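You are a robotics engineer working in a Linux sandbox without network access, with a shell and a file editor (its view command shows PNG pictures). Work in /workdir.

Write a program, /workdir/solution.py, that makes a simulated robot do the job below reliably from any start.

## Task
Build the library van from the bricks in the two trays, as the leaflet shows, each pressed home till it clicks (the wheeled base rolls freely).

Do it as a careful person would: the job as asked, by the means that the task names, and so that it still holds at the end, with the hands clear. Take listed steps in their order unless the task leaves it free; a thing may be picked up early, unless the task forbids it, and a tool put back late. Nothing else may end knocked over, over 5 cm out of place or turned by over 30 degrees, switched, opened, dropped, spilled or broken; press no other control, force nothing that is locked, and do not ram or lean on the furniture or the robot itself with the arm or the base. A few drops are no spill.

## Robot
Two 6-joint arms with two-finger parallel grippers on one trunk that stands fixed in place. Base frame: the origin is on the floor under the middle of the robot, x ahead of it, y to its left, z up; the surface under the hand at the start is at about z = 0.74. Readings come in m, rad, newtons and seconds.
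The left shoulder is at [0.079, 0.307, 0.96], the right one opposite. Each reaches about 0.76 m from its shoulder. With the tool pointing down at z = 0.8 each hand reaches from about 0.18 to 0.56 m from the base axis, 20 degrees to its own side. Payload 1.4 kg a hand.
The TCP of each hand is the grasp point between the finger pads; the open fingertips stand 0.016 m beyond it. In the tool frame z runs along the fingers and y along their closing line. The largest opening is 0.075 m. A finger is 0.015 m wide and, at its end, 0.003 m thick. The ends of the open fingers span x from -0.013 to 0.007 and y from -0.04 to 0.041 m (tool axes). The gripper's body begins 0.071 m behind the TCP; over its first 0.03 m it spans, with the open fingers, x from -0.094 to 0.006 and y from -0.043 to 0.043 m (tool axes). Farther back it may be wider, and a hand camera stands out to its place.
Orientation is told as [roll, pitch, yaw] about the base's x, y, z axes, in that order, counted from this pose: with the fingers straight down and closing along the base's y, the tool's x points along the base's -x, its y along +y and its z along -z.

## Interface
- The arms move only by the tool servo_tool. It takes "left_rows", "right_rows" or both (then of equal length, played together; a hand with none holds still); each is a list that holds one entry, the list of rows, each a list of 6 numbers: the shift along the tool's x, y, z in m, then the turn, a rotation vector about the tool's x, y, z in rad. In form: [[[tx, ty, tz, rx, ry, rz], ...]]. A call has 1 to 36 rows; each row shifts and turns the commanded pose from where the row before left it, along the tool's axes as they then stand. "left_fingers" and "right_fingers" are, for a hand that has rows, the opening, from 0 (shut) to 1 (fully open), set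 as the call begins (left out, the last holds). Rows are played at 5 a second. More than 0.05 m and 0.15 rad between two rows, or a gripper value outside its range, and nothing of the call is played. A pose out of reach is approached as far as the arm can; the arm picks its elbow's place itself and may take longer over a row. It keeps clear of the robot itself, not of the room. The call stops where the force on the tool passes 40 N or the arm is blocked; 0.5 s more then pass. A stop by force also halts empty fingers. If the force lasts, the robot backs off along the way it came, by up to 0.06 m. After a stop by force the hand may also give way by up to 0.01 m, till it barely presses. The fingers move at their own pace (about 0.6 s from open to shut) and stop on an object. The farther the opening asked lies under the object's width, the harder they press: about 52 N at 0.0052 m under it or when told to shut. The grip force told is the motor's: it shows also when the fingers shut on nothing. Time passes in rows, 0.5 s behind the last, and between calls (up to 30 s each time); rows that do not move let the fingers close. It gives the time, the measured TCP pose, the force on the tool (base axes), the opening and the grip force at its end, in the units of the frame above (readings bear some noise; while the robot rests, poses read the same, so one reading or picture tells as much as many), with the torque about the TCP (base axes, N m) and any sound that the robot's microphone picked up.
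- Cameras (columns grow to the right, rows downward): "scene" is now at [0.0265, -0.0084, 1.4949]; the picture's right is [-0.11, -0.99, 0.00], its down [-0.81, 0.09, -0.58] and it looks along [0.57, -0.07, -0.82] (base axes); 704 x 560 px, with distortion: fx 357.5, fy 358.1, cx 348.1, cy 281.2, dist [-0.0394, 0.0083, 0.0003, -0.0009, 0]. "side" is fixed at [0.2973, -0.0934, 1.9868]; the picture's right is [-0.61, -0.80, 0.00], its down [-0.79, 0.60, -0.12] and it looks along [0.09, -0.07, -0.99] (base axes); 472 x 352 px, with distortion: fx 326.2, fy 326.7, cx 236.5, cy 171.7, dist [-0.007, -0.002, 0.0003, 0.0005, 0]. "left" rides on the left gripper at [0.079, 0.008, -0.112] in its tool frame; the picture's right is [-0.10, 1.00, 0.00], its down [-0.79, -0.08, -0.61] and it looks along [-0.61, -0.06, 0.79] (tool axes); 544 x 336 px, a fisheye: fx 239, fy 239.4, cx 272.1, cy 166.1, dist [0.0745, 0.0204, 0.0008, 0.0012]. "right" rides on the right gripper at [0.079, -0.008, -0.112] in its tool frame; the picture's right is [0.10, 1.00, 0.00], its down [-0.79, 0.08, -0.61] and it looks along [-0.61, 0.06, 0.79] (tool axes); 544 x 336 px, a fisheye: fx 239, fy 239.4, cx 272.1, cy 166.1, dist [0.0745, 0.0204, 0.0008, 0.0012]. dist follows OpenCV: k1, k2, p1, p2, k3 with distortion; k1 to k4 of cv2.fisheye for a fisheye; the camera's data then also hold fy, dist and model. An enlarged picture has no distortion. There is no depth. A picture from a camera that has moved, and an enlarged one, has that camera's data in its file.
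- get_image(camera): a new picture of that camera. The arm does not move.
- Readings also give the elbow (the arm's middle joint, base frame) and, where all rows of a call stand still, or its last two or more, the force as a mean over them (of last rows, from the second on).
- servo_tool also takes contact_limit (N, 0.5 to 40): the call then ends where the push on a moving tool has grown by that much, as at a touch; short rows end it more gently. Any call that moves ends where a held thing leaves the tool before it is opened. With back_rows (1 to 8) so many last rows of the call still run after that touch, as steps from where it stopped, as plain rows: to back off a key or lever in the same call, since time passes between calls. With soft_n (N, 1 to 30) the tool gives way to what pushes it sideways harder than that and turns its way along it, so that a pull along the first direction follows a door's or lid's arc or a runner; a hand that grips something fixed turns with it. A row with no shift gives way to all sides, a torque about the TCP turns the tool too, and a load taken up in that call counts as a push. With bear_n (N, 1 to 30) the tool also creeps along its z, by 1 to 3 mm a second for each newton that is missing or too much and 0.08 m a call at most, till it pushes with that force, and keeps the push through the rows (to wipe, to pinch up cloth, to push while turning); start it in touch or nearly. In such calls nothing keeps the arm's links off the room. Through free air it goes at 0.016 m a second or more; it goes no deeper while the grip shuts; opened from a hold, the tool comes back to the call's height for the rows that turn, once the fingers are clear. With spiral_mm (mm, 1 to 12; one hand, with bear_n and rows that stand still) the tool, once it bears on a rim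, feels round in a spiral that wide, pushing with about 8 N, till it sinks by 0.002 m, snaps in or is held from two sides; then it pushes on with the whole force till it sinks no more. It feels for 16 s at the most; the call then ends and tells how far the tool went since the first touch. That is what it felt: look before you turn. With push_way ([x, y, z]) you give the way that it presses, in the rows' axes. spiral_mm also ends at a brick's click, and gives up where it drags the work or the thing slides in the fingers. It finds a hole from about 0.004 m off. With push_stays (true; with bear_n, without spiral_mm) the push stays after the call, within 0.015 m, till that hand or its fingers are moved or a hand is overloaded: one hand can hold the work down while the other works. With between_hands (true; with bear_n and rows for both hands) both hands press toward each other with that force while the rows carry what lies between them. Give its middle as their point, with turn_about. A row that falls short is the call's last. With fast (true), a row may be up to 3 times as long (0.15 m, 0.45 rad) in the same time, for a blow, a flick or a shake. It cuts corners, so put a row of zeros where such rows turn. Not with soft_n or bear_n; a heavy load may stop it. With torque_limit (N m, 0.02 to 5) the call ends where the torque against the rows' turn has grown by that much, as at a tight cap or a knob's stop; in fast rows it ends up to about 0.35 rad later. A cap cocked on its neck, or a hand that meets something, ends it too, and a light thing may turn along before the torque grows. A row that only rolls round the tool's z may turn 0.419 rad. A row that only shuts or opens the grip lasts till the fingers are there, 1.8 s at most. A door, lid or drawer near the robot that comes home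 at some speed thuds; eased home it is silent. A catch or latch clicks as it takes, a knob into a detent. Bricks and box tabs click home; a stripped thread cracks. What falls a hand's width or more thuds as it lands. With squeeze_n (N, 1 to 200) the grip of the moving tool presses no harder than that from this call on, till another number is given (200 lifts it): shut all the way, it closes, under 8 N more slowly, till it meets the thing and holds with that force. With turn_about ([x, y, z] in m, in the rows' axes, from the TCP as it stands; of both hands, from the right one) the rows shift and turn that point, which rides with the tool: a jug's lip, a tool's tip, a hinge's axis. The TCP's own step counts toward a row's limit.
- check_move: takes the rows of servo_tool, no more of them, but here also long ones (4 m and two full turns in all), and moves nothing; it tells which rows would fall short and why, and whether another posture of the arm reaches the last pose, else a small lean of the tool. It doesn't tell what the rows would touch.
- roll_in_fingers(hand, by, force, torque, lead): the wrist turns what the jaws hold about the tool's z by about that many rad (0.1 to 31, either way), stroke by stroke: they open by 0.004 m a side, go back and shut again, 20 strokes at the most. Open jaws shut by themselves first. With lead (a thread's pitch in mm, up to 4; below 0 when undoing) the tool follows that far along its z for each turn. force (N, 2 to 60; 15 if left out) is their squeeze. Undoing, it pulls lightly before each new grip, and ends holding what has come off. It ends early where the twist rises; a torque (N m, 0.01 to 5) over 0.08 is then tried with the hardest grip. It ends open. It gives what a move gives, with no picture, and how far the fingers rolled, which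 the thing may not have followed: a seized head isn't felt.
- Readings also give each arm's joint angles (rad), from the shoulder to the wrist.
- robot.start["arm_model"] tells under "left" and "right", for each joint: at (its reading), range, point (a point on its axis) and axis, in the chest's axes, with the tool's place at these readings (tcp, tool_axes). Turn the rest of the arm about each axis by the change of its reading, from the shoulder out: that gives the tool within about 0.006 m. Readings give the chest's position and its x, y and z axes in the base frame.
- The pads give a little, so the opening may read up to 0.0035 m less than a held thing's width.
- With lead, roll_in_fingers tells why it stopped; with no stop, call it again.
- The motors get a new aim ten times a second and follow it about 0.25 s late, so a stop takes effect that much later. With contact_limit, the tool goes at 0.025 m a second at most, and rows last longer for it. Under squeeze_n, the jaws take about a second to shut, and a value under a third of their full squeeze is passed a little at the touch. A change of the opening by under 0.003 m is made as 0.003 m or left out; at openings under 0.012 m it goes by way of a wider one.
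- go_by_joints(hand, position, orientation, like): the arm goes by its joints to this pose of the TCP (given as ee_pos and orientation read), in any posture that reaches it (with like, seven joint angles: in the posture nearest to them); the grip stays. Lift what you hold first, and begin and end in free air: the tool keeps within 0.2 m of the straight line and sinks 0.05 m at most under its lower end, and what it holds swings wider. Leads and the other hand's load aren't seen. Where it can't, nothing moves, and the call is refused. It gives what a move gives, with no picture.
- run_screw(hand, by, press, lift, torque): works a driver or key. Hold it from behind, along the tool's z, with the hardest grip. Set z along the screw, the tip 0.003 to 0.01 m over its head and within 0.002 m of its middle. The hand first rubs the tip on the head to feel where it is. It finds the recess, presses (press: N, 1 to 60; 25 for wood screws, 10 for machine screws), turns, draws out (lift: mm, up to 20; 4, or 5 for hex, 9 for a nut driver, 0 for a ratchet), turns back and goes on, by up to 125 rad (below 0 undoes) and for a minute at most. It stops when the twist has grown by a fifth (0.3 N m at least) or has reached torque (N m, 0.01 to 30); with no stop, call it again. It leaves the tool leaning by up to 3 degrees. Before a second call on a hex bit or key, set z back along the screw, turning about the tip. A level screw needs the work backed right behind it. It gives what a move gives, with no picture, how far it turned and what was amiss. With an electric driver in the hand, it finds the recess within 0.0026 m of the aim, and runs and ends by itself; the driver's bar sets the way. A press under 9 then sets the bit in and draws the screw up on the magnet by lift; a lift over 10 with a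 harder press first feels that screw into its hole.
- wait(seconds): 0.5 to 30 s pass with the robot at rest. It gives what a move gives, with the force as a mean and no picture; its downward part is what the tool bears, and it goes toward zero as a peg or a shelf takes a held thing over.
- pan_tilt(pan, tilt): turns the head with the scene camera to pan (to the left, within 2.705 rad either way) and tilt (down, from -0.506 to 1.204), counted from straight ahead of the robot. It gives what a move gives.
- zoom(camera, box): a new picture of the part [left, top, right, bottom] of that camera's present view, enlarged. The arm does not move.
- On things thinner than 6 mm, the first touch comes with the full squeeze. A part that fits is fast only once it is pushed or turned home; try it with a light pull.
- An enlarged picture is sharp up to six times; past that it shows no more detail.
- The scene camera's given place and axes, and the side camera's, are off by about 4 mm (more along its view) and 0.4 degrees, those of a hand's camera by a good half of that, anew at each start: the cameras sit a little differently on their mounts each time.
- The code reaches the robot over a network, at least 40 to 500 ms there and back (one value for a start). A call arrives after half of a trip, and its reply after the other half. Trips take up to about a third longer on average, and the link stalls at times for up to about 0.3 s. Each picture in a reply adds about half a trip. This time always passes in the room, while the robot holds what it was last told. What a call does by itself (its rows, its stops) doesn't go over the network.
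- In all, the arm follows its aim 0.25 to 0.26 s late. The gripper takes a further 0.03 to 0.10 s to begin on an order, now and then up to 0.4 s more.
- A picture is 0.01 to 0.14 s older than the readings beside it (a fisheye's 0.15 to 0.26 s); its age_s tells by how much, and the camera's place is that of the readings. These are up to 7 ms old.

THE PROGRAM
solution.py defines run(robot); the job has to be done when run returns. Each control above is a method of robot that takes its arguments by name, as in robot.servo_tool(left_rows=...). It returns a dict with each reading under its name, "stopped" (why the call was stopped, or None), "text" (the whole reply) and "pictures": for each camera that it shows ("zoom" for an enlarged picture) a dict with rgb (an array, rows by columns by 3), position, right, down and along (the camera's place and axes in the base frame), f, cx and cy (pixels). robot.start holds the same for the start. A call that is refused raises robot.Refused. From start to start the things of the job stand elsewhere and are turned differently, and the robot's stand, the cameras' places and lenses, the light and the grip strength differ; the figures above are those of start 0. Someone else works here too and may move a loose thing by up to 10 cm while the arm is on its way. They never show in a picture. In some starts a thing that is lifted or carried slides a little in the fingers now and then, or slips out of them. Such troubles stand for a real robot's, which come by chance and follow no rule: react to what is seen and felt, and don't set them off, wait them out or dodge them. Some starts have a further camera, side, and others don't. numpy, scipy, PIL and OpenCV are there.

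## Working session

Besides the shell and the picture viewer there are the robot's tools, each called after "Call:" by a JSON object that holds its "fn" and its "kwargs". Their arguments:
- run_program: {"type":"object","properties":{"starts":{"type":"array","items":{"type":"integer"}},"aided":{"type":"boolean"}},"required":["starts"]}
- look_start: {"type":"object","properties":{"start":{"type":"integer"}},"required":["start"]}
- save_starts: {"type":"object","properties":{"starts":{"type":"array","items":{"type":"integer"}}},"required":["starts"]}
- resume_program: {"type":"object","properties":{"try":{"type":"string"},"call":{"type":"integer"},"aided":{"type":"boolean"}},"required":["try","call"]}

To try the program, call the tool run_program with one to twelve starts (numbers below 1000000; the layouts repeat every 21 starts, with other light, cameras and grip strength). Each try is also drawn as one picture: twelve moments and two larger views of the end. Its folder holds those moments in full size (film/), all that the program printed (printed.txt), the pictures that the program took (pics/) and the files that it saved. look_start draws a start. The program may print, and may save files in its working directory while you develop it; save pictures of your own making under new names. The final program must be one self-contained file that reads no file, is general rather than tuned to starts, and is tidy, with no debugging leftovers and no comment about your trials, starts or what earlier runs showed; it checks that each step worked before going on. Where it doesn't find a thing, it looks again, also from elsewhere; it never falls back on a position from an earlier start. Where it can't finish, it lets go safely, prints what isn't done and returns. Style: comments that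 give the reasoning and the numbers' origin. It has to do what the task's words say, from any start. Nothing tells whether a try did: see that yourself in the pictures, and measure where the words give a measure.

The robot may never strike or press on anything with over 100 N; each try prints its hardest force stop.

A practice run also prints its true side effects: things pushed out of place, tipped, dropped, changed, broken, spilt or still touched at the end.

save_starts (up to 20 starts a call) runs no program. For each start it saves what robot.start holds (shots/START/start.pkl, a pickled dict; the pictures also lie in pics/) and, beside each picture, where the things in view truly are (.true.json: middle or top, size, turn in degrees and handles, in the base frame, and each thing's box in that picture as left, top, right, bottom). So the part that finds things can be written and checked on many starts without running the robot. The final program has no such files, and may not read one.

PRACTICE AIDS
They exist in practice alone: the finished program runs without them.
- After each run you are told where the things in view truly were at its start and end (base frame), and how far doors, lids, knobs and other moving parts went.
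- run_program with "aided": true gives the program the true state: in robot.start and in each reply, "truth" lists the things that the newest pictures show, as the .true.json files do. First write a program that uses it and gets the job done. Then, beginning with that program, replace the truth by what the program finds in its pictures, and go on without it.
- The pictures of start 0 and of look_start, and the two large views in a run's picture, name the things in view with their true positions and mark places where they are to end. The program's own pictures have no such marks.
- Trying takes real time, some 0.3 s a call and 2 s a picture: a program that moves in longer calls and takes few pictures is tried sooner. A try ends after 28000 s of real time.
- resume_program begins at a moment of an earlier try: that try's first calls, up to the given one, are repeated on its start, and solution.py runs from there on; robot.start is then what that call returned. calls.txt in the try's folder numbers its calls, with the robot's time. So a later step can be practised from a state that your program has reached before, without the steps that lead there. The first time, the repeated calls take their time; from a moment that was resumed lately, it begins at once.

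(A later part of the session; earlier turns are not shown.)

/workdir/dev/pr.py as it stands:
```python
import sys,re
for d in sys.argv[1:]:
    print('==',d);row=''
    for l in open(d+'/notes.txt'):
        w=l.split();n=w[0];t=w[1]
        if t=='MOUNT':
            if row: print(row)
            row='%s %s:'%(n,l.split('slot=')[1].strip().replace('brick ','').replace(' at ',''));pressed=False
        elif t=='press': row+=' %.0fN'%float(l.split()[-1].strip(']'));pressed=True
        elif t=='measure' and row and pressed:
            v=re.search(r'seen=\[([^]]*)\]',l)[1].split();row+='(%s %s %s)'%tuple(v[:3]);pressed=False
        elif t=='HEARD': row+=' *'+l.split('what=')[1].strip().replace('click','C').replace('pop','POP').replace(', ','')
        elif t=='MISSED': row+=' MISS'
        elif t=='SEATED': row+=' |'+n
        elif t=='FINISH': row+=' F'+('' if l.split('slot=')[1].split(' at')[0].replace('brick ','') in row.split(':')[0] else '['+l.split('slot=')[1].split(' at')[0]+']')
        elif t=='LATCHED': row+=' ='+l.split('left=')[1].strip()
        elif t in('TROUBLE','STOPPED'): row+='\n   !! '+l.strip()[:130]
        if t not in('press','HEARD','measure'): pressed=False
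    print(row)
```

Call:
{"fn": "run_program", "kwargs": {"starts": [27,29,42,44,52,53,54,56,58,61]}}

```text
start 27: the program ran to its end; ended at 2672 s after 1216 calls; force stops 0; side effects: van is still touched; picture: runs/029_start27/film.png
truly, at the start (base frame, m): black wheeled base middle [0.55, 0.068, 0.758], turned -93.0 degrees; teal two-by-four brick middle [0.699, 0.037, 0.752], turned -77.0 degrees; teal two-by-four brick middle [0.65, -0.321, 0.758], turned 53.0 degrees; teal two-by-four brick middle [0.581, 0.408, 0.758], turned 135.0 degrees; teal two-by-four sloped brick middle [0.544, -0.072, 0.752], turned 129.0 degrees; red one-by-two brick middle [0.661, 0.405, 0.758], turned 52.0 degrees; yellow one-by-two brick middle [0.355, 0.462, 0.752], turned -49.0 degrees; blue one-by-two brick middle [0.459, 0.34, 0.758], turned -21.0 degrees; green one-by-two brick middle [0.34, 0.017, 0.752], turned 177.0 degrees; purple one-by-two brick middle [0.39, -0.447, 0.752], turned -159.0 degrees; orange one-by-two brick middle [0.528, 0.222, 0.758], turned -163.0 degrees; white one-by-two window frame middle [0.448, -0.085, 0.761], turned -65.0 degrees; white one-by-two window frame middle [0.458, -0.289, 0.767], turned 128.0 degrees; white one-by-four window frame middle [0.358, -0.045, 0.761], turned -116.0 degrees; white one-by-four window frame middle [0.454, -0.004, 0.761], turned -123.0 degrees; teal two-by-four building plate middle [0.68, 0.314, 0.751], turned -178.0 degrees
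truly, at the end (base frame, m): black wheeled base middle [0.397, 0.118, 0.758], turned -119.0 degrees; teal two-by-four brick middle [0.405, 0.132, 0.784], turned -29.0 degrees; teal two-by-four brick middle [0.396, 0.083, 0.784], turned -119.0 degrees; teal two-by-four brick middle [0.368, 0.098, 0.784], turned 61.0 degrees; teal two-by-four sloped brick middle [0.421, 0.16, 0.784], turned 61.0 degrees; red one-by-two brick middle [0.378, 0.083, 0.803], turned -29.0 degrees; yellow one-by-two brick middle [0.386, 0.097, 0.803], turned -29.0 degrees; blue one-by-two brick middle [0.394, 0.111, 0.803], turned -29.0 degrees; green one-by-two brick middle [0.378, 0.083, 0.822], turned 150.0 degrees; purple one-by-two brick middle [0.386, 0.097, 0.822], turned -29.0 degrees; orange one-by-two brick middle [0.394, 0.112, 0.822], turned -30.0 degrees; white one-by-two window frame middle [0.426, 0.121, 0.813], turned -119.0 degrees; white one-by-two window frame middle [0.384, 0.144, 0.813], turned -119.0 degrees; white one-by-four window frame middle [0.37, 0.069, 0.813], turned 151.0 degrees; white one-by-four window frame middle [0.494, 0.058, 0.872], turned -70.0 degrees; teal two-by-four building plate middle [0.68, 0.314, 0.751], turned -178.0 degrees
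Starting the step anew: the white window 1x4 lies otherwise than was thought.
Starting the step anew: the white window 1x4 lies otherwise than was thought.
Starting the step anew: the fingers missed the white window 1x4.
Starting the step anew: the white window 1x4 lies otherwise than was thought.
Starting the step anew: the white window 1x4 does not sit in the fingers as it should.
Starting the step anew: there is no room to set the white window 1x4 down.
Starting the step anew: there is no room to set the white window 1x4 down.
Starting the step anew: there is no room to set the white window 1x4 down.
Starting the step anew: there is no room to set the white window 1x4 down.
Not done: the white window 1x4 at (2.5, 0) is not mounted.
Not done: the teal plate 2x4 at (-2, 1) is not mounted.
Not done: the teal plate 2x4 at (-2, -1) is not mounted.
Not done: the white plate 3x4 at (1.5, 0) is not mounted.
Not done: the yellow slope 2x2 at (-3, 0) is not mounted.
Not done: the yellow slope 2x2 at (-1, 0) is not mounted.
Not done: the orange round 1x1 at (1.5, -0.5) is not mounted.

start 29: the program ran to its end; ended at 4579 s after 2297 calls; force stops 0; side effects: none; picture: runs/029_start29/film.png
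truly, at the start (base frame, m): black wheeled base middle [0.58, 0.006, 0.758], turned 165.0 degrees; teal two-by-four brick middle [0.553, -0.528, 0.752], turned -28.0 degrees; teal two-by-four brick middle [0.646, -0.339, 0.758], turned -79.0 degrees; teal two-by-four brick middle [0.609, 0.338, 0.758], turned -76.0 degrees; teal two-by-four sloped brick middle [0.43, 0.005, 0.752], turned -179.0 degrees; red one-by-two brick middle [0.68, 0.4, 0.758], turned -156.0 degrees; yellow one-by-two brick middle [0.575, 0.253, 0.758], turned -77.0 degrees; blue one-by-two brick middle [0.374, 0.374, 0.752], turned 158.0 degrees; green one-by-two brick middle [0.432, -0.215, 0.758], turned 148.0 degrees; purple one-by-two brick middle [0.431, -0.354, 0.758], turned 78.0 degrees; orange one-by-two brick middle [0.56, 0.407, 0.758], turned 169.0 degrees; white one-by-two window frame middle [0.531, -0.088, 0.761], turned 141.0 degrees; white one-by-two window frame middle [0.361, -0.37, 0.761], turned 89.0 degrees; white one-by-four window frame middle [0.576, -0.32, 0.767], turned -174.0 degrees; white one-by-four window frame middle [0.701, 0.011, 0.761], turned -57.0 degrees; teal two-by-four building plate middle [0.595, 0.133, 0.745], turned -115.0 degrees
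truly, at the end (base frame, m): black wheeled base middle [0.399, -0.019, 0.758], turned -120.0 degrees; teal two-by-four brick middle [0.401, 0.016, 0.784], turned -120.0 degrees; teal two-by-four brick middle [0.391, -0.033, 0.784], turned 150.0 degrees; teal two-by-four brick middle [0.441, 0.012, 0.788], turned 75.0 degrees; teal two-by-four sloped brick middle [0.375, -0.061, 0.784], turned -120.0 degrees; red one-by-two brick middle [0.465, 0.316, 0.758], turned 105.0 degrees; yellow one-by-two brick middle [0.575, 0.253, 0.758], turned -77.0 degrees; blue one-by-two brick middle [0.374, 0.374, 0.752], turned 158.0 degrees; green one-by-two brick middle [0.432, -0.215, 0.758], turned 148.0 degrees; purple one-by-two brick middle [0.431, -0.354, 0.758], turned 78.0 degrees; orange one-by-two brick middle [0.56, 0.407, 0.758], turned 169.0 degrees; white one-by-two window frame middle [0.531, -0.088, 0.761], turned 141.0 degrees; white one-by-two window frame middle [0.361, -0.37, 0.761], turned 89.0 degrees; white one-by-four window frame middle [0.576, -0.32, 0.767], turned -174.0 degrees; white one-by-four window frame middle [0.701, 0.011, 0.761], turned -57.0 degrees; teal two-by-four building plate middle [0.595, 0.133, 0.745], turned -115.0 degrees
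Starting the step anew: the black base is not where it was.
Starting the step anew: the red brick 1x2 does not find its studs.
Starting the step anew: the red brick 1x2 does not find its studs.
Starting the step anew: the red brick 1x2 does not find its studs.
Starting the step anew: the red brick 1x2 does not find its studs.
Starting the step anew: the red brick 1x2 does not find its studs.
Starting the step anew: the red brick 1x2 or the van is not where it was.
Not done: the red brick 1x2 at (-2.5, 0) is not mounted.
Not done: the yellow brick 1x2 at (-1.5, 0) is not mounted.
Not done: the blue brick 1x2 at (-0.5, 0) is not mounted.
Not done: the green brick 1x2 at (-2.5, 0) is not mounted.
Not done: the purple brick 1x2 at (-1.5, 0) is not mounted.
Not done: the orange brick 1x2 at (-0.5, 0) is not mounted.
Not done: the white window 1x2 at (1, -1.5) is not mounted.
Not done: the white window 1x2 at (1, 1.5) is not mounted.
Not done: the white window 1x4 at (-3.5, 0) is not mounted.
Not done: the white window 1x4 at (2.5, 0) is not mounted.
Not done: the teal plate 2x4 at (-2, -1) is not mounted.
Not done: the teal plate 2x4 at (-2, 1) is not mounted.
Not done: the white plate 3x4 at (1.5, 0) is not mounted.
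Not done: the yellow slope 2x2 at (-3, 0) is not mounted.
Not done: the yellow slope 2x2 at (-1, 0) is not mounted.
Not done: the orange round 1x1 at (1.5, -0.5) is not mounted.
Not done: 1 of the mounted parts have not clicked.

start 42: the program ran to its end; ended at 2288 s after 1278 calls; force stops 0; side effects: none; picture: runs/029_start42/film.png
truly, at the start (base frame, m): black wheeled base middle [0.611, -0.098, 0.758], turned 94.0 degrees; teal two-by-four brick middle [0.582, -0.46, 0.758], turned 59.0 degrees; teal two-by-four brick middle [0.58, -0.373, 0.758], turned -9.0 degrees; teal two-by-four brick middle [0.625, 0.245, 0.758], turned -83.0 degrees; teal two-by-four sloped brick middle [0.401, -0.141, 0.752], turned 25.0 degrees; red one-by-two brick middle [0.523, 0.302, 0.758], turned -158.0 degrees; yellow one-by-two brick middle [0.516, 0.121, 0.758], turned 61.0 degrees; blue one-by-two brick middle [0.63, 0.037, 0.752], turned -172.0 degrees; green one-by-two brick middle [0.489, -0.436, 0.758], turned 102.0 degrees; purple one-by-two brick middle [0.352, -0.217, 0.752], turned -141.0 degrees; orange one-by-two brick middle [0.387, 0.195, 0.758], turned -40.0 degrees; white one-by-two window frame middle [0.425, 0.003, 0.761], turned 48.0 degrees; white one-by-two window frame middle [0.364, -0.58, 0.761], turned 34.0 degrees; white one-by-four window frame middle [0.526, -0.212, 0.761], turned 90.0 degrees; white one-by-four window frame middle [0.33, -0.471, 0.761], turned -45.0 degrees; teal two-by-four building plate middle [0.393, 0.423, 0.745], turned 144.0 degrees
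truly, at the end (base frame, m): black wheeled base middle [0.407, -0.197, 0.758], turned 111.0 degrees; teal two-by-four brick middle [0.433, -0.221, 0.784], turned -69.0 degrees; teal two-by-four brick middle [0.403, -0.232, 0.784], turned 111.0 degrees; teal two-by-four brick middle [0.401, -0.182, 0.784], turned -159.0 degrees; teal two-by-four sloped brick middle [0.389, -0.152, 0.784], turned 111.0 degrees; red one-by-two brick middle [0.421, -0.234, 0.803], turned 21.0 degrees; yellow one-by-two brick middle [0.415, -0.219, 0.803], turned -159.0 degrees; blue one-by-two brick middle [0.409, -0.204, 0.803], turned -159.0 degrees; green one-by-two brick middle [0.421, -0.234, 0.822], turned -159.0 degrees; purple one-by-two brick middle [0.415, -0.219, 0.822], turned 22.0 degrees; orange one-by-two brick middle [0.409, -0.204, 0.822], turned -159.0 degrees; white one-by-two window frame middle [0.423, -0.173, 0.812], turned -69.0 degrees; white one-by-two window frame middle [0.378, -0.191, 0.812], turned 111.0 degrees; white one-by-four window frame middle [0.392, -0.159, 0.812], turned 21.0 degrees; white one-by-four window frame middle [0.427, -0.249, 0.813], turned -159.0 degrees; teal two-by-four building plate middle [0.433, -0.221, 0.835], turned 111.0 degrees
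Starting the step anew: the teal brick 2x4 is not where it was.

start 44: the program ran to its end; ended at 276 s after 132 calls; force stops 9, the hardest at 44 N; side effects: van is still touched; picture: runs/029_start44/film.png
truly, at the start (base frame, m): black wheeled base middle [0.463, 0.006, 0.758], turned -157.0 degrees; teal two-by-four brick middle [0.54, -0.123, 0.752], turned -123.0 degrees; teal two-by-four brick middle [0.298, -0.518, 0.752], turned 3.0 degrees; teal two-by-four brick middle [0.653, -0.009, 0.752], turned 72.0 degrees; teal two-by-four sloped brick middle [0.315, -0.09, 0.752], turned 2.0 degrees; red one-by-two brick middle [0.459, 0.25, 0.758], turned -22.0 degrees; yellow one-by-two brick middle [0.49, 0.477, 0.752], turned 81.0 degrees; blue one-by-two brick middle [0.435, 0.325, 0.758], turned -174.0 degrees; green one-by-two brick middle [0.436, -0.458, 0.752], turned -101.0 degrees; purple one-by-two brick middle [0.58, -0.036, 0.752], turned 76.0 degrees; orange one-by-two brick middle [0.333, 0.201, 0.758], turned -31.0 degrees; white one-by-two window frame middle [0.43, -0.092, 0.761], turned 16.0 degrees; white one-by-two window frame middle [0.324, -0.471, 0.761], turned 151.0 degrees; white one-by-four window frame middle [0.554, -0.286, 0.767], turned -86.0 degrees; white one-by-four window frame middle [0.386, -0.289, 0.767], turned 96.0 degrees; teal two-by-four building plate middle [0.581, 0.369, 0.751], turned 81.0 degrees
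truly, at the end (base frame, m): black wheeled base middle [0.355, 0.269, 0.778], turned 60.0 degrees; teal two-by-four brick middle [0.54, -0.123, 0.752], turned -123.0 degrees; teal two-by-four brick middle [0.355, 0.307, 0.803], turned 60.0 degrees; teal two-by-four brick middle [0.653, -0.009, 0.752], turned 72.0 degrees; teal two-by-four sloped brick middle [0.315, -0.09, 0.752], turned 2.0 degrees; red one-by-two brick middle [0.392, 0.285, 0.758], turned -33.0 degrees; yellow one-by-two brick middle [0.49, 0.477, 0.752], turned 81.0 degrees; blue one-by-two brick middle [0.435, 0.324, 0.758], turned -174.0 degrees; green one-by-two brick middle [0.436, -0.458, 0.752], turned -101.0 degrees; purple one-by-two brick middle [0.58, -0.036, 0.752], turned 76.0 degrees; orange one-by-two brick middle [0.334, 0.2, 0.758], turned -31.0 degrees; white one-by-two window frame middle [0.43, -0.092, 0.761], turned 16.0 degrees; white one-by-two window frame middle [0.324, -0.471, 0.761], turned 151.0 degrees; white one-by-four window frame middle [0.554, -0.286, 0.767], turned -86.0 degrees; white one-by-four window frame middle [0.386, -0.289, 0.767], turned 96.0 degrees; teal two-by-four building plate middle [0.582, 0.368, 0.751], turned 81.0 degrees
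Starting the step anew: the left arm was stopped: stopped in row 6 (left hand): the force on the tool passed its limit at 40 N (the readings are from after the stop); the commanded pose is now the measured one.
Starting the step anew: the left arm was stopped: stopped in row 9 (left hand): the force on the tool passed its limit at 44 N (the readings are from after the stop); the commanded pose is now the measured one.
Starting the step anew: the left arm was stopped: stopped in row 4 (left hand): the force on the tool passed its limit at 40 N (the readings are from after the stop); the commanded pose is now the measured one.
Starting the step anew: the left arm was stopped: stopped in row 9 (left hand): the force on the tool passed its limit at 43 N (the readings are from after the stop); the commanded pose is now the measured one.
Starting the step anew: the left arm was stopped: stopped in row 4 (left hand): the force on the tool passed its limit at 40 N (the readings are from after the stop); the commanded pose is now the measured one.
Starting the step anew: the left arm was stopped: stopped in row 10 (left hand): the force on the tool passed its limit at 43 N (the readings are from after the stop); the commanded pose is now the measured one.
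Not done: the teal brick 2x4 at (-2, -1) is not mounted.
Not done: the teal brick 2x4 at (-2, 1) is not mounted.
Not done: the teal brick 2x4 at (1, 0) is not mounted.
Not done: the teal slope 2x4 at (3, 0) is not mounted.
Not done: the red brick 1x2 at (-2.5, 0) is not mounted.
Not done: the yellow brick 1x2 at (-1.5, 0) is not mounted.
Not done: the blue brick 1x2 at (-0.5, 0) is not mounted.
Not done: the green brick 1x2 at (-2.5, 0) is not mounted.
Not done: the purple brick 1x2 at (-1.5, 0) is not mounted.
Not done: the orange brick 1x2 at (-0.5, 0) is not mounted.
Not done: the white window 1x2 at (1, -1.5) is not mounted.
Not done: the white window 1x2 at (1, 1.5) is not mounted.
Not done: the white window 1x4 at (-3.5, 0) is not mounted.
Not done: the white window 1x4 at (2.5, 0) is not mounted.
Not done: the teal plate 2x4 at (-2, -1) is not mounted.
Not done: the teal plate 2x4 at (-2, 1) is not mounted.
Not done: the white plate 3x4 at (1.5, 0) is not mounted.
Not done: the yellow slope 2x2 at (-3, 0) is not mounted.
Not done: the yellow slope 2x2 at (-1, 0) is not mounted.
Not done: the orange round 1x1 at (1.5, -0.5) is not mounted.

start 52: the program ran to its end; ended at 1997 s after 1016 calls; force stops 1, the hardest at 46 N; side effects: none; picture: runs/029_start52/film.png
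truly, at the start (base frame, m): black wheeled base middle [0.525, 0.053, 0.758], turned 10.0 degrees; teal two-by-four brick middle [0.582, -0.355, 0.758], turned -175.0 degrees; teal two-by-four brick middle [0.5, -0.435, 0.752], turned -113.0 degrees; teal two-by-four brick middle [0.367, -0.011, 0.752], turned 83.0 degrees; teal two-by-four sloped brick middle [0.655, 0.004, 0.752], turned 10.0 degrees; red one-by-two brick middle [0.37, 0.539, 0.752], turned 9.0 degrees; yellow one-by-two brick middle [0.542, 0.278, 0.758], turned 175.0 degrees; blue one-by-two brick middle [0.631, 0.441, 0.758], turned 74.0 degrees; green one-by-two brick middle [0.391, -0.465, 0.752], turned -125.0 degrees; purple one-by-two brick middle [0.654, -0.066, 0.752], turned 169.0 degrees; orange one-by-two brick middle [0.324, 0.469, 0.752], turned -77.0 degrees; white one-by-two window frame middle [0.548, -0.312, 0.767], turned 179.0 degrees; white one-by-two window frame middle [0.449, -0.236, 0.767], turned -2.0 degrees; white one-by-four window frame middle [0.453, -0.188, 0.767], turned -9.0 degrees; white one-by-four window frame middle [0.507, -0.051, 0.761], turned 175.0 degrees; teal two-by-four building plate middle [0.464, 0.573, 0.745], turned 29.0 degrees
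truly, at the end (base frame, m): black wheeled base middle [0.398, 0.064, 0.804], turned 77.0 degrees; teal two-by-four brick middle [0.404, 0.089, 0.82], turned -13.0 degrees; teal two-by-four brick middle [0.42, 0.085, 0.772], turned 85.0 degrees; teal two-by-four brick middle [0.389, 0.092, 0.772], turned 65.0 degrees; teal two-by-four sloped brick middle [0.404, 0.089, 0.852], turned 137.0 degrees; red one-by-two brick middle [0.409, 0.107, 0.764], turned -13.0 degrees; yellow one-by-two brick middle [0.409, 0.107, 0.78], turned 167.0 degrees; blue one-by-two brick middle [0.409, 0.107, 0.796], turned 167.0 degrees; green one-by-two brick middle [0.413, 0.126, 0.764], turned 167.0 degrees; purple one-by-two brick middle [0.413, 0.126, 0.78], turned 167.0 degrees; orange one-by-two brick middle [0.413, 0.126, 0.796], turned 167.0 degrees; white one-by-two window frame middle [0.434, 0.111, 0.82], turned -178.0 degrees; white one-by-two window frame middle [0.387, 0.122, 0.82], turned -176.0 degrees; white one-by-four window frame middle [0.369, 0.023, 0.748], turned -69.0 degrees; white one-by-four window frame middle [0.411, 0.117, 0.748], turned -13.0 degrees; teal two-by-four building plate middle [0.464, 0.573, 0.745], turned 29.0 degrees
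Starting the step anew: the teal slope 2x4 has to be taken in another way.
Starting the step anew: the teal slope 2x4 lies otherwise than was thought.
Starting the step anew: the teal slope 2x4 lies otherwise than was thought.
Starting the step anew: the white window 1x4 lies otherwise than was thought.
Starting the step anew: the left arm was stopped: stopped in row 7 (left hand): the force on the tool passed its limit at 46 N (the readings are from after the stop); the commanded pose is now the measured one.
Starting the step anew: the van is not to be seen.
Starting the step anew: the van is not to be seen.
Starting the step anew: the van is not to be seen.
Starting the step anew: the van is not to be seen.
Starting the step anew: the van is not to be seen.
Not done: the white window 1x4 at (2.5, 0) is not mounted.
Not done: the teal plate 2x4 at (-2, -1) is not mounted.
Not done: the teal plate 2x4 at (-2, 1) is not mounted.
Not done: the white plate 3x4 at (1.5, 0) is not mounted.
Not done: the yellow slope 2x2 at (-3, 0) is not mounted.
Not done: the yellow slope 2x2 at (-1, 0) is not mounted.
Not done: the orange round 1x1 at (1.5, -0.5) is not mounted.

start 53: the program ran to its end; ended at 2263 s after 1262 calls; force stops 0; side effects: none; picture: runs/029_start53/film.png
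truly, at the start (base frame, m): black wheeled base middle [0.58, -0.123, 0.758], turned 158.0 degrees; teal two-by-four brick middle [0.59, -0.433, 0.758], turned 141.0 degrees; teal two-by-four brick middle [0.509, -0.321, 0.758], turned -96.0 degrees; teal two-by-four brick middle [0.412, -0.028, 0.752], turned 114.0 degrees; teal two-by-four sloped brick middle [0.595, -0.323, 0.758], turned -113.0 degrees; red one-by-two brick middle [0.532, 0.284, 0.758], turned 103.0 degrees; yellow one-by-two brick middle [0.332, -0.069, 0.752], turned 155.0 degrees; blue one-by-two brick middle [0.427, 0.376, 0.752], turned -152.0 degrees; green one-by-two brick middle [0.546, -0.507, 0.758], turned 1.0 degrees; purple one-by-two brick middle [0.393, -0.203, 0.752], turned -160.0 degrees; orange one-by-two brick middle [0.288, 0.05, 0.752], turned 169.0 degrees; white one-by-two window frame middle [0.396, -0.144, 0.761], turned -30.0 degrees; white one-by-two window frame middle [0.301, -0.576, 0.761], turned -140.0 degrees; white one-by-four window frame middle [0.464, -0.199, 0.761], turned -82.0 degrees; white one-by-four window frame middle [0.485, -0.449, 0.767], turned 146.0 degrees; teal two-by-four building plate middle [0.554, 0.159, 0.751], turned 24.0 degrees
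truly, at the end (base frame, m): black wheeled base middle [0.33, -0.147, 0.758], turned -63.0 degrees; teal two-by-four brick middle [0.337, -0.161, 0.784], turned -153.0 degrees; teal two-by-four brick middle [0.301, -0.125, 0.784], turned 117.0 degrees; teal two-by-four brick middle [0.33, -0.111, 0.784], turned 117.0 degrees; teal two-by-four sloped brick middle [0.352, -0.19, 0.784], turned -63.0 degrees; red one-by-two brick middle [0.312, -0.111, 0.803], turned 27.0 degrees; yellow one-by-two brick middle [0.319, -0.125, 0.803], turned 27.0 degrees; blue one-by-two brick middle [0.327, -0.14, 0.803], turned 27.0 degrees; green one-by-two brick middle [0.312, -0.111, 0.822], turned 27.0 degrees; purple one-by-two brick middle [0.319, -0.125, 0.822], turned 27.0 degrees; orange one-by-two brick middle [0.327, -0.14, 0.822], turned 27.0 degrees; white one-by-two window frame middle [0.359, -0.15, 0.813], turned 117.0 degrees; white one-by-two window frame middle [0.316, -0.172, 0.812], turned -63.0 degrees; white one-by-four window frame middle [0.305, -0.097, 0.813], turned 27.0 degrees; white one-by-four window frame middle [0.348, -0.182, 0.813], turned 27.0 degrees; teal two-by-four building plate middle [0.33, -0.111, 0.835], turned -63.0 degrees
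Starting the step anew: the purple brick 1x2 is not where it was.
Starting the step anew: the blue brick 1x2 has to be taken in another way.
Starting the step anew: the blue brick 1x2 has to be taken in another way.
Starting the step anew: the blue brick 1x2 has to be taken in another way.
Starting the step anew: the blue brick 1x2 has to be taken in another way.
Starting the step anew: the orange round 1x1 has to be taken in another way.

start 54: the program crashed; ended at 1821 s after 872 calls; force stops 0; side effects: none; picture: runs/029_start54/film.png
truly, at the start (base frame, m): black wheeled base middle [0.615, -0.06, 0.758], turned -74.0 degrees; teal two-by-four brick middle [0.47, -0.367, 0.758], turned -84.0 degrees; teal two-by-four brick middle [0.413, -0.126, 0.752], turned -147.0 degrees; teal two-by-four brick middle [0.334, 0.051, 0.752], turned -50.0 degrees; teal two-by-four sloped brick middle [0.37, -0.043, 0.752], turned -32.0 degrees; red one-by-two brick middle [0.456, 0.003, 0.752], turned -114.0 degrees; yellow one-by-two brick middle [0.421, 0.109, 0.758], turned 98.0 degrees; blue one-by-two brick middle [0.656, 0.096, 0.758], turned 176.0 degrees; green one-by-two brick middle [0.338, -0.338, 0.752], turned -48.0 degrees; purple one-by-two brick middle [0.628, -0.404, 0.758], turned -70.0 degrees; orange one-by-two brick middle [0.441, 0.412, 0.752], turned -121.0 degrees; white one-by-two window frame middle [0.336, -0.463, 0.761], turned 103.0 degrees; white one-by-two window frame middle [0.448, -0.464, 0.767], turned 150.0 degrees; white one-by-four window frame middle [0.475, -0.185, 0.761], turned -89.0 degrees; white one-by-four window frame middle [0.596, -0.305, 0.767], turned -119.0 degrees; teal two-by-four building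 plate middle [0.627, 0.223, 0.751], turned -94.0 degrees
truly, at the end (base frame, m): black wheeled base middle [0.398, -0.136, 0.758], turned -61.0 degrees; teal two-by-four brick middle [0.428, -0.157, 0.784], turned -61.0 degrees; teal two-by-four brick middle [0.4, -0.172, 0.784], turned -61.0 degrees; teal two-by-four brick middle [0.391, -0.122, 0.784], turned 29.0 degrees; teal two-by-four sloped brick middle [0.375, -0.094, 0.784], turned 119.0 degrees; red one-by-two brick middle [0.418, -0.171, 0.803], turned -151.0 degrees; yellow one-by-two brick middle [0.41, -0.157, 0.803], turned -151.0 degrees; blue one-by-two brick middle [0.402, -0.143, 0.803], turned 28.0 degrees; green one-by-two brick middle [0.418, -0.171, 0.822], turned 29.0 degrees; purple one-by-two brick middle [0.41, -0.157, 0.822], turned 29.0 degrees; orange one-by-two brick middle [0.402, -0.143, 0.822], turned -152.0 degrees; white one-by-two window frame middle [0.37, -0.134, 0.813], turned -61.0 degrees; white one-by-two window frame middle [0.412, -0.11, 0.813], turned -61.0 degrees; white one-by-four window frame middle [0.425, -0.185, 0.813], turned 29.0 degrees; white one-by-four window frame middle [0.379, -0.101, 0.813], turned 29.0 degrees; teal two-by-four building plate middle [0.627, 0.223, 0.751], turned -94.0 degrees
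frozen runpy>", line 203, in _run_module_as_main
  File "<frozen runpy>", line 88, in _run_code
  File "solution.py", line 8, in run
    try: Job(robot).work()
         ~~~~~~~~~~~~~~~^^
  File "/workdir/src/90_run.py", line 141, in work
    done = self.step()
  File "/workdir/src/90_run.py", line 128, in step
    self.advance(slot, self.parts_for(slot))
    ~~~~~~~~~~~~^^^^^^^^^^^^^^^^^^^^^^^^^^^^
  File "/workdir/src/80_mount.py", line 334, in advance
    return self.bring(part, lambda obstacles: self.places_for_builder(part, grips, obstacles), grips)
           ~~~~~~~~~~^^^^^^^^^^^^^^^^^^^^^^^^^^^^^^^^^^^^^^^^^^^^^^^^^^^^^^^^^^^^^^^^^^^^^^^^^^^^^^^^
  File "/workdir/src/70_fetch.py", line 190, in bring
    return self.carry(part, plan)
           ~~~~~~~~~~^^^^^^^^^^^^
  File "/workdir/src/70_fetch.py", line 103, in carry
    self.put_down(hand, place)
    ~~~~~~~~~~~~~^^^^^^^^^^^^^
  File "/workdir/src/60_work.py", line 225, in put_down
    self.locate(hand, part, 9 * MM)
    ~~~~~~~~~~~^^^^^^^^^^^^^^^^^^^^
  File "/workdir/src/60_work.py", line 106, in locate
    for other in self.matches_in(picture, part, part.middle, part.bottom, screens)[:3]:
                 ~~~~~~~~~~~~~~~^^^^^^^^^^^^^^^^^^^^^^^^^^^^^^^^^^^^^^^^^^^^^^^^^^
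  File "/workdir/src/60_work.py", line 130, in matches_in
    return sorted((match for match in matches if not match.overlaps(self.van)), key=lambda match: -match.evidence)
  File "/workdir/src/60_work.py", line 130, in <genexpr>
    return sorted((match for match in matches if not match.overlaps(self.van)), key=lambda match: -match.evidence)
                                      ^^^^^^^
  File "/workdir/src/35_survey.py", line 279, in matches_near
    for _, guess in search(picture, shape, guesses, reach, cell=1.3 * MM)[:3]:
                    ~~~~~~^^^^^^^^^^^^^^^^^^^^^^^^^^^^^^^^^^^^^^^^^^^^^^^
  File "/workdir/src/30_vision.py", line 120, in search
    field = cv2.copyMakeBorder(picture.direction_field(shrink), *[2 * span] * 4, cv2.BORDER_CONSTANT)
                               ~~~~~~~~~~~~~~~~~~~~~~~^^^^^^^^
  File "/workdir/src/30_vision.py", line 81, in direction_field
    small = cv2.resize(self.smooth, None, fx=1 / shrink, fy=1 / shrink, interpolation=cv2.INTER_AREA)
cv2.error: OpenCV(4.12.0) /io/opencv/modules/imgproc/src/resize.cpp:4214: error: (-215:Assertion failed) !dsize.empty() in function 'resize'

start 56: the program ran to its end; ended at 2131 s after 991 calls; force stops 1, the hardest at 48 N; side effects: none; picture: runs/029_start56/film.png
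truly, at the start (base frame, m): black wheeled base middle [0.559, -0.065, 0.758], turned 93.0 degrees; teal two-by-four brick middle [0.398, -0.483, 0.758], turned 147.0 degrees; teal two-by-four brick middle [0.57, -0.313, 0.758], turned -178.0 degrees; teal two-by-four brick middle [0.325, 0.238, 0.752], turned 179.0 degrees; teal two-by-four sloped brick middle [0.457, -0.137, 0.752], turned -84.0 degrees; red one-by-two brick middle [0.41, 0.254, 0.758], turned -5.0 degrees; yellow one-by-two brick middle [0.614, 0.26, 0.758], turned -12.0 degrees; blue one-by-two brick middle [0.572, 0.297, 0.758], turned -77.0 degrees; green one-by-two brick middle [0.374, -0.143, 0.752], turned 99.0 degrees; purple one-by-two brick middle [0.594, -0.413, 0.758], turned 58.0 degrees; orange one-by-two brick middle [0.341, 0.374, 0.752], turned 141.0 degrees; white one-by-two window frame middle [0.473, -0.2, 0.761], turned -165.0 degrees; white one-by-two window frame middle [0.445, -0.594, 0.761], turned 166.0 degrees; white one-by-four window frame middle [0.527, -0.403, 0.767], turned -132.0 degrees; white one-by-four window frame middle [0.313, -0.412, 0.761], turned 81.0 degrees; teal two-by-four building plate middle [0.567, 0.111, 0.751], turned -127.0 degrees
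truly, at the end (base frame, m): black wheeled base middle [0.419, -0.238, 0.761], turned 132.0 degrees; teal two-by-four brick middle [0.428, -0.271, 0.789], turned 132.0 degrees; teal two-by-four brick middle [0.452, -0.25, 0.787], turned 132.0 degrees; teal two-by-four brick middle [0.408, -0.225, 0.786], turned -138.0 degrees; teal two-by-four sloped brick middle [0.387, -0.201, 0.785], turned 132.0 degrees; red one-by-two brick middle [0.446, -0.265, 0.808], turned 42.0 degrees; yellow one-by-two brick middle [0.435, -0.253, 0.807], turned 42.0 degrees; blue one-by-two brick middle [0.424, -0.241, 0.807], turned -138.0 degrees; green one-by-two brick middle [0.445, -0.264, 0.827], turned 42.0 degrees; purple one-by-two brick middle [0.434, -0.252, 0.826], turned 42.0 degrees; orange one-by-two brick middle [0.424, -0.24, 0.826], turned -138.0 degrees; white one-by-two window frame middle [0.391, -0.239, 0.816], turned -48.0 degrees; white one-by-two window frame middle [0.427, -0.207, 0.815], turned -48.0 degrees; white one-by-four window frame middle [0.527, -0.402, 0.767], turned -132.0 degrees; white one-by-four window frame middle [0.456, -0.277, 0.818], turned 42.0 degrees; teal two-by-four building plate middle [0.566, 0.115, 0.751], turned -128.0 degrees
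Starting the step anew: the black base is not where it was.
Starting the step anew: the black base is not where it was.
Starting the step anew: the black base is not where it was.
Starting the step anew: the black base is not where it was.
Starting the step anew: the black base is not where it was.
Starting the step anew: the right arm was stopped: stopped in row 6 (right hand): the force on the tool passed its limit at 48 N (the readings are from after the stop); the commanded pose is now the measured one.
Starting the step anew: the right hand does not get to the black base.
Not done: the white window 1x4 at (2.5, 0) is not mounted.
Not done: the teal plate 2x4 at (-2, 1) is not mounted.
Not done: the teal plate 2x4 at (-2, -1) is not mounted.
Not done: the white plate 3x4 at (1.5, 0) is not mounted.
Not done: the yellow slope 2x2 at (-3, 0) is not mounted.
Not done: the yellow slope 2x2 at (-1, 0) is not mounted.
Not done: the orange round 1x1 at (1.5, -0.5) is not mounted.
Not done: 8 of the mounted parts have not clicked.

start 58: the program ran to its end; ended at 3260 s after 1493 calls; force stops 0; side effects: none; picture: runs/029_start58/film.png
truly, at the start (base frame, m): black wheeled base middle [0.534, -0.041, 0.758], turned 73.0 degrees; teal two-by-four brick middle [0.604, -0.231, 0.752], turned 96.0 degrees; teal two-by-four brick middle [0.444, -0.198, 0.752], turned 51.0 degrees; teal two-by-four brick middle [0.453, 0.207, 0.758], turned 64.0 degrees; teal two-by-four sloped brick middle [0.664, -0.168, 0.752], turned -172.0 degrees; red one-by-two brick middle [0.659, 0.029, 0.752], turned 22.0 degrees; yellow one-by-two brick middle [0.403, 0.125, 0.758], turned 164.0 degrees; blue one-by-two brick middle [0.635, 0.195, 0.758],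 turned -94.0 degrees; green one-by-two brick middle [0.539, -0.519, 0.758], turned 91.0 degrees; purple one-by-two brick middle [0.359, -0.108, 0.752], turned -73.0 degrees; orange one-by-two brick middle [0.491, 0.429, 0.752], turned 44.0 degrees; white one-by-two window frame middle [0.411, -0.518, 0.767], turned -171.0 degrees; white one-by-two window frame middle [0.646, -0.387, 0.767], turned 82.0 degrees; white one-by-four window frame middle [0.521, -0.18, 0.761], turned -148.0 degrees; white one-by-four window frame middle [0.342, -0.207, 0.761], turned 172.0 degrees; teal two-by-four building plate middle [0.316, 0.139, 0.745], turned 81.0 degrees
truly, at the end (base frame, m): black wheeled base middle [0.383, -0.12, 0.758], turned 94.0 degrees; teal two-by-four brick middle [0.382, -0.104, 0.784], turned -176.0 degrees; teal two-by-four brick middle [0.369, -0.153, 0.784], turned -86.0 degrees; teal two-by-four brick middle [0.401, -0.151, 0.784], turned 94.0 degrees; teal two-by-four sloped brick middle [0.38, -0.072, 0.784], turned 94.0 degrees; red one-by-two brick middle [0.386, -0.16, 0.803], turned 4.0 degrees; yellow one-by-two brick middle [0.385, -0.144, 0.803], turned -176.0 degrees; blue one-by-two brick middle [0.383, -0.128, 0.803], turned -176.0 degrees; green one-by-two brick middle [0.386, -0.16, 0.822], turned 4.0 degrees; purple one-by-two brick middle [0.385, -0.144, 0.822], turned 5.0 degrees; orange one-by-two brick middle [0.383, -0.128, 0.822], turned 4.0 degrees; white one-by-two window frame middle [0.358, -0.105, 0.813], turned -86.0 degrees; white one-by-two window frame middle [0.406, -0.102, 0.813], turned -86.0 degrees; white one-by-four window frame middle [0.38, -0.08, 0.812], turned 4.0 degrees; white one-by-four window frame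 middle [0.387, -0.176, 0.813], turned 4.0 degrees; teal two-by-four building plate middle [0.401, -0.15, 0.835], turned 94.0 degrees
Starting the step anew: the teal brick 2x4 is not where it was.
Starting the step anew: the red brick 1x2 has to be taken in another way.
Starting the step anew: the black base is not where it was.

start 61: the program ran to its end; ended at 2541 s after 1378 calls; force stops 0; side effects: none; picture: runs/029_start61/film.png
truly, at the start (base frame, m): black wheeled base middle [0.55, -0.121, 0.758], turned -151.0 degrees; teal two-by-four brick middle [0.445, -0.599, 0.752], turned -154.0 degrees; teal two-by-four brick middle [0.363, -0.159, 0.752], turned -97.0 degrees; teal two-by-four brick middle [0.643, 0.401, 0.752], turned 25.0 degrees; teal two-by-four sloped brick middle [0.496, -0.387, 0.758], turned -163.0 degrees; red one-by-two brick middle [0.28, -0.001, 0.752], turned 160.0 degrees; yellow one-by-two brick middle [0.431, 0.157, 0.758], turned -107.0 degrees; blue one-by-two brick middle [0.574, 0.287, 0.758], turned 58.0 degrees; green one-by-two brick middle [0.571, -0.401, 0.758], turned -67.0 degrees; purple one-by-two brick middle [0.572, -0.334, 0.758], turned -126.0 degrees; orange one-by-two brick middle [0.433, 0.088, 0.758], turned -8.0 degrees; white one-by-two window frame middle [0.334, -0.523, 0.767], turned 171.0 degrees; white one-by-two window frame middle [0.407, -0.414, 0.767], turned 136.0 degrees; white one-by-four window frame middle [0.454, -0.23, 0.761], turned 24.0 degrees; white one-by-four window frame middle [0.294, -0.203, 0.761], turned 56.0 degrees; teal two-by-four building plate middle [0.556, 0.184, 0.751], turned 122.0 degrees
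truly, at the end (base frame, m): black wheeled base middle [0.368, -0.079, 0.758], turned -73.0 degrees; teal two-by-four brick middle [0.393, -0.106, 0.784], turned -73.0 degrees; teal two-by-four brick middle [0.362, -0.115, 0.784], turned 107.0 degrees; teal two-by-four brick middle [0.364, -0.064, 0.784], turned 17.0 degrees; teal two-by-four sloped brick middle [0.355, -0.033, 0.784], turned 107.0 degrees; red one-by-two brick middle [0.38, -0.118, 0.803], turned 17.0 degrees; yellow one-by-two brick middle [0.375, -0.102, 0.803], turned -163.0 degrees; blue one-by-two brick middle [0.371, -0.087, 0.803], turned 17.0 degrees; green one-by-two brick middle [0.38, -0.118, 0.822], turned 17.0 degrees; purple one-by-two brick middle [0.375, -0.102, 0.822], turned 17.0 degrees; orange one-by-two brick middle [0.37, -0.087, 0.822], turned 17.0 degrees; white one-by-two window frame middle [0.387, -0.057, 0.812], turned -73.0 degrees; white one-by-two window frame middle [0.341, -0.071, 0.812], turned -73.0 degrees; white one-by-four window frame middle [0.384, -0.133, 0.813], turned 17.0 degrees; white one-by-four window frame middle [0.357, -0.041, 0.813], turned 17.0 degrees; teal two-by-four building plate middle [0.393, -0.106, 0.835], turned -73.0 degrees
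Starting the step anew: the black base is not where it was.
```

```bash
cd /workdir; sort -k2 -n /tmp/mem.txt | tail -2; for d in runs/029_*; do echo $d $(grep " ck " $d/notes.txt | tail -1); done; python dev/pr.py runs/029_start{42,53} | cut -c1-190
```

```text
bash: line 375: setsid: command not found
runs/029_start27 1212 ck real=2546 cpu=193 mounted=13
runs/029_start29 2038 ck real=4312 cpu=299 mounted=4
runs/029_start42 1276 ck real=2474 cpu=193 mounted=20
runs/029_start44 118 ck real=291 cpu=22 mounted=0
runs/029_start52 1007 ck real=2036 cpu=165 mounted=13
runs/029_start53 1260 ck real=2391 cpu=215 mounted=20
runs/029_start54 856 ck real=1870 cpu=115 mounted=14
runs/029_start56 965 ck real=2145 cpu=183 mounted=13
runs/029_start58 1491 ck real=3115 cpu=261 mounted=20
runs/029_start61 1376 ck real=2626 cpu=215 mounted=20
== runs/029_start42

   !! 68 TROUBLE what=the teal brick 2x4 is not where it was
116 teal 2x4(-2, 1): *C 28N(0.2 -0.1 0.2) |147 =0
185 teal 2x4(-2, -1): 29N(-0.0 0.3 0.0) |204 F *C 30N =0
245 teal 2x4(1, 0): 28N(0.1 -0.1 0.4) |272 F *C 27N =0
297 teal slope 2x4(3, 0): *C 28N(0.1 0.1 -0.0) |314 =0
343 red 1x2(-2.5, 0): 10N(-0.3 0.1 0.0) |370 F *C 10N =0
413 yellow 1x2(-1.5, 0): *C 10N(-0.0 -0.4 -0.2) |438 =0
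470 blue 1x2(-0.5, 0): 11N(-0.1 -0.1 0.1) |513 F *C 12N =0
537 green 1x2(-2.5, 0): 9N(-0.5 -0.1 -0.4) |554 F *C 10N =0
577 purple 1x2(-1.5, 0): 10N(-0.1 -0.5 -0.1) |595 F *C 11N =0
636 orange 1x2(-0.5, 0): *C 10N(-0.1 -0.3 -0.2) |658 =0
671 white window 1x2(1, 1.5): *C 10N(-0.6 -0.3 0.2) |692 =0
705 white window 1x2(1, -1.5): 10N(-0.1 -0.5 -0.2) |724 F *C 11N =0
747 white window 1x4(-3.5, 0): *C 16N(-0.0 0.6 -0.4) |768 =0
793 white window 1x4(2.5, 0): 16N(0.1 -0.3 0.2) |813 F *C 19N =0
842 teal plate 2x4(-2, 1): 22N(-0.1 0.2 3.4) MISS *C 19N(-0.0 -0.5 -0.5) |885 =0
933 teal plate 2x4(-2, -1): 18N(0.2 -0.2 -0.2) |958 F *C 20N =0
1004 white plate 3x4(1.5, 0): *C 26N(-0.0 0.1 -0.2) |1026 =0
1065 yellow slope 2x2(-3, 0): 17N(-0.0 -0.1 0.9) |1080 F *C 10N =0
1127 yellow slope 2x2(-1, 0): 16N(-0.5 -0.2 -0.5) |1155 F *C 16N =0
1208 orange round 1x1(1.5, -0.5): 8N(0.1 0.4 3.2) 12N(0.1 0.4 3.1) 16N(0.1 0.4 3.1) MISS 8N(0.1 0.4 3.0) 12N(0.1 0.4 3.0) 16N(0.1 0.4 3.0) MISS 7N(1.0 0.3 -1.0) |1263 F *C 8N =0
== runs/029_start53

   !! 34 TROUBLE what=the purple brick 1x2 is not where it was
104 teal 2x4(-2, -1): *C 26N(0.3 0.1 -0.3) |130 =0
143 teal 2x4(-2, 1): *C 26N(-0.0 0.2 -0.1) |164 =0
187 teal 2x4(1, 0): 25N(-0.1 -0.3 -0.0) |216 F *C 26N =0
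246 teal slope 2x4(3, 0): *C 25N(0.3 -0.0 -0.4) |275 =0
308 red 1x2(-2.5, 0): 12N(-0.2 0.1 3.3) MISS *C 6N(0.0 0.4 0.0) |351 =0
370 yellow 1x2(-1.5, 0): 8N(0.1 -0.7 -0.5) |386 F *C 12N =0
   !! 404 TROUBLE what=the blue brick 1x2 has to be taken in another way
   !! 406 TROUBLE what=the blue brick 1x2 has to be taken in another way
   !! 408 TROUBLE what=the blue brick 1x2 has to be taken in another way
   !! 410 TROUBLE what=the blue brick 1x2 has to be taken in another way
442 blue 1x2(-0.5, 0): 7N(0.3 -0.8 -0.7) |466 F *C 11N =0
492 green 1x2(-2.5, 0): 11N(-0.4 -0.1 3.4) MISS *C 7N(-0.1 0.7 -0.7) |537 =0
555 purple 1x2(-1.5, 0): 9N(0.2 -0.7 -0.3) |576 F *C 11N =0
600 orange 1x2(-0.5, 0): 10N(0.2 -0.9 -0.8) |630 F *C 11N =0
653 white window 1x2(1, -1.5): 11N(-0.1 -0.1 4.5) MISS 11N(0.3 0.1 4.1) MISS 11N(0.2 0.4 3.9) MISS 8N(0.3 -0.4 0.0) |722 F *C 12N =0
753 white window 1x2(1, 1.5): *C 8N(0.3 -0.2 -0.4) |778 =0
791 white window 1x4(-3.5, 0): *C 14N(-0.0 0.6 -0.9) |812 =0
827 white window 1x4(2.5, 0): 13N(0.2 -0.5 -0.1) |852 *C =0
880 teal plate 2x4(-2, -1): 16N(-0.0 0.4 -0.3) |913 F *C 18N =0
973 teal plate 2x4(-2, 1): *C 16N(-0.2 0.2 -0.3) |998 =0
1010 white plate 3x4(1.5, 0): *C 25N(0.0 -0.0 -0.2) |1028 =0
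1059 yellow slope 2x2(-3, 0): *C 14N(-0.6 -0.1 -0.6) |1078 =0
1109 yellow slope 2x2(-1, 0): 16N(-0.5 -0.0 -0.2) |1128 F *C 18N =0
   !! 1167 TROUBLE what=the orange round 1x1 has to be taken in another way
1179 orange round 1x1(1.5, -0.5): 9N(-0.1 -0.5 3.1) 11N(-0.0 -0.5 3.1) 14N(-0.1 -0.5 3.1) MISS 8N(-0.3 -0.5 3.0) 12N(-0.4 -0.5 2.9) 14N(-0.3 -0.5 3.0) MISS *C 3N(-1.0 -0.1 -1.1) |1257 =0
```

View /workdir/runs/029_start42/film.png

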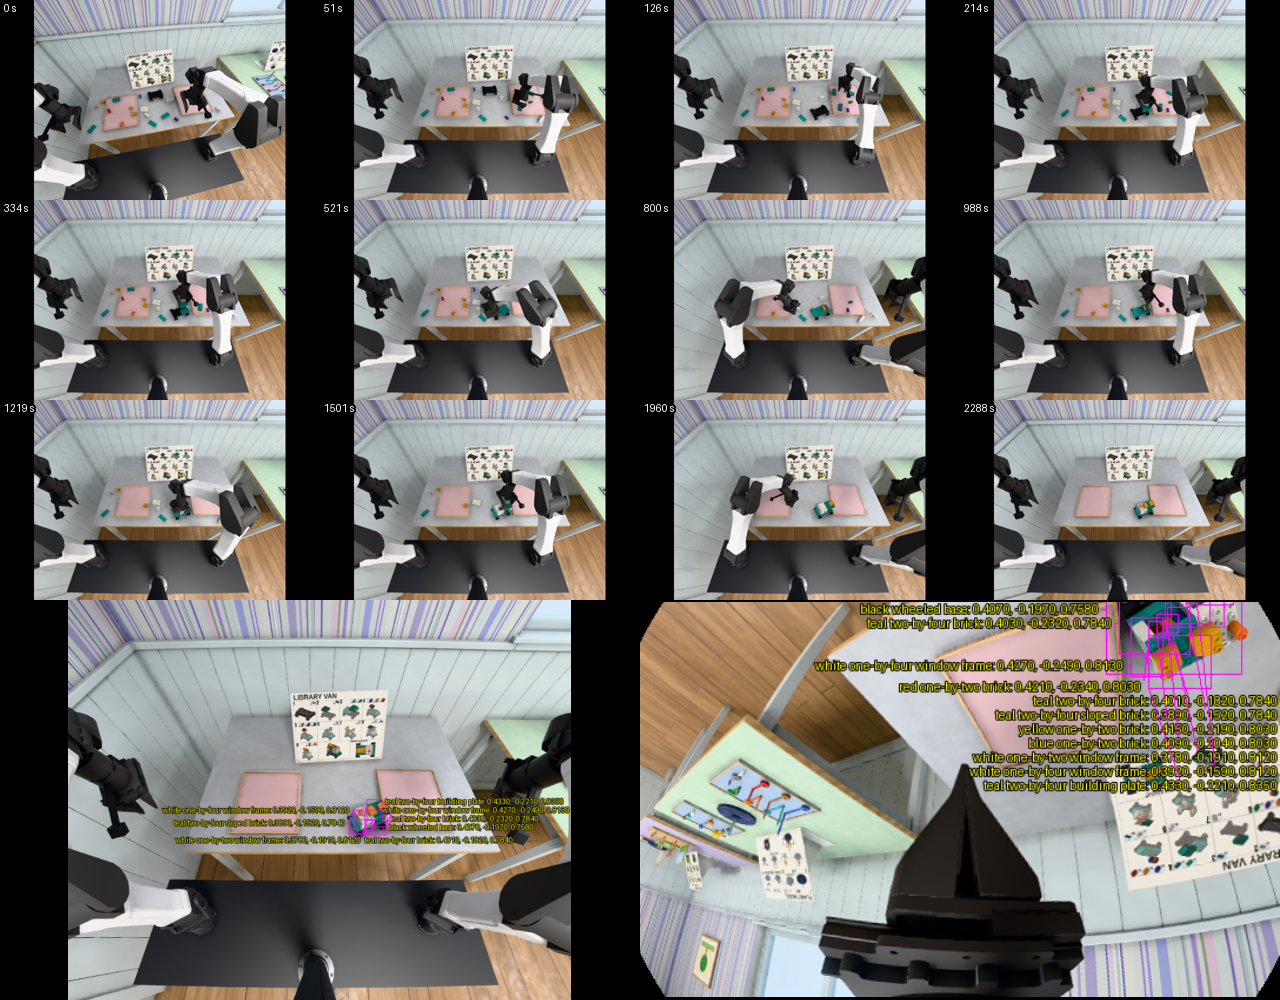

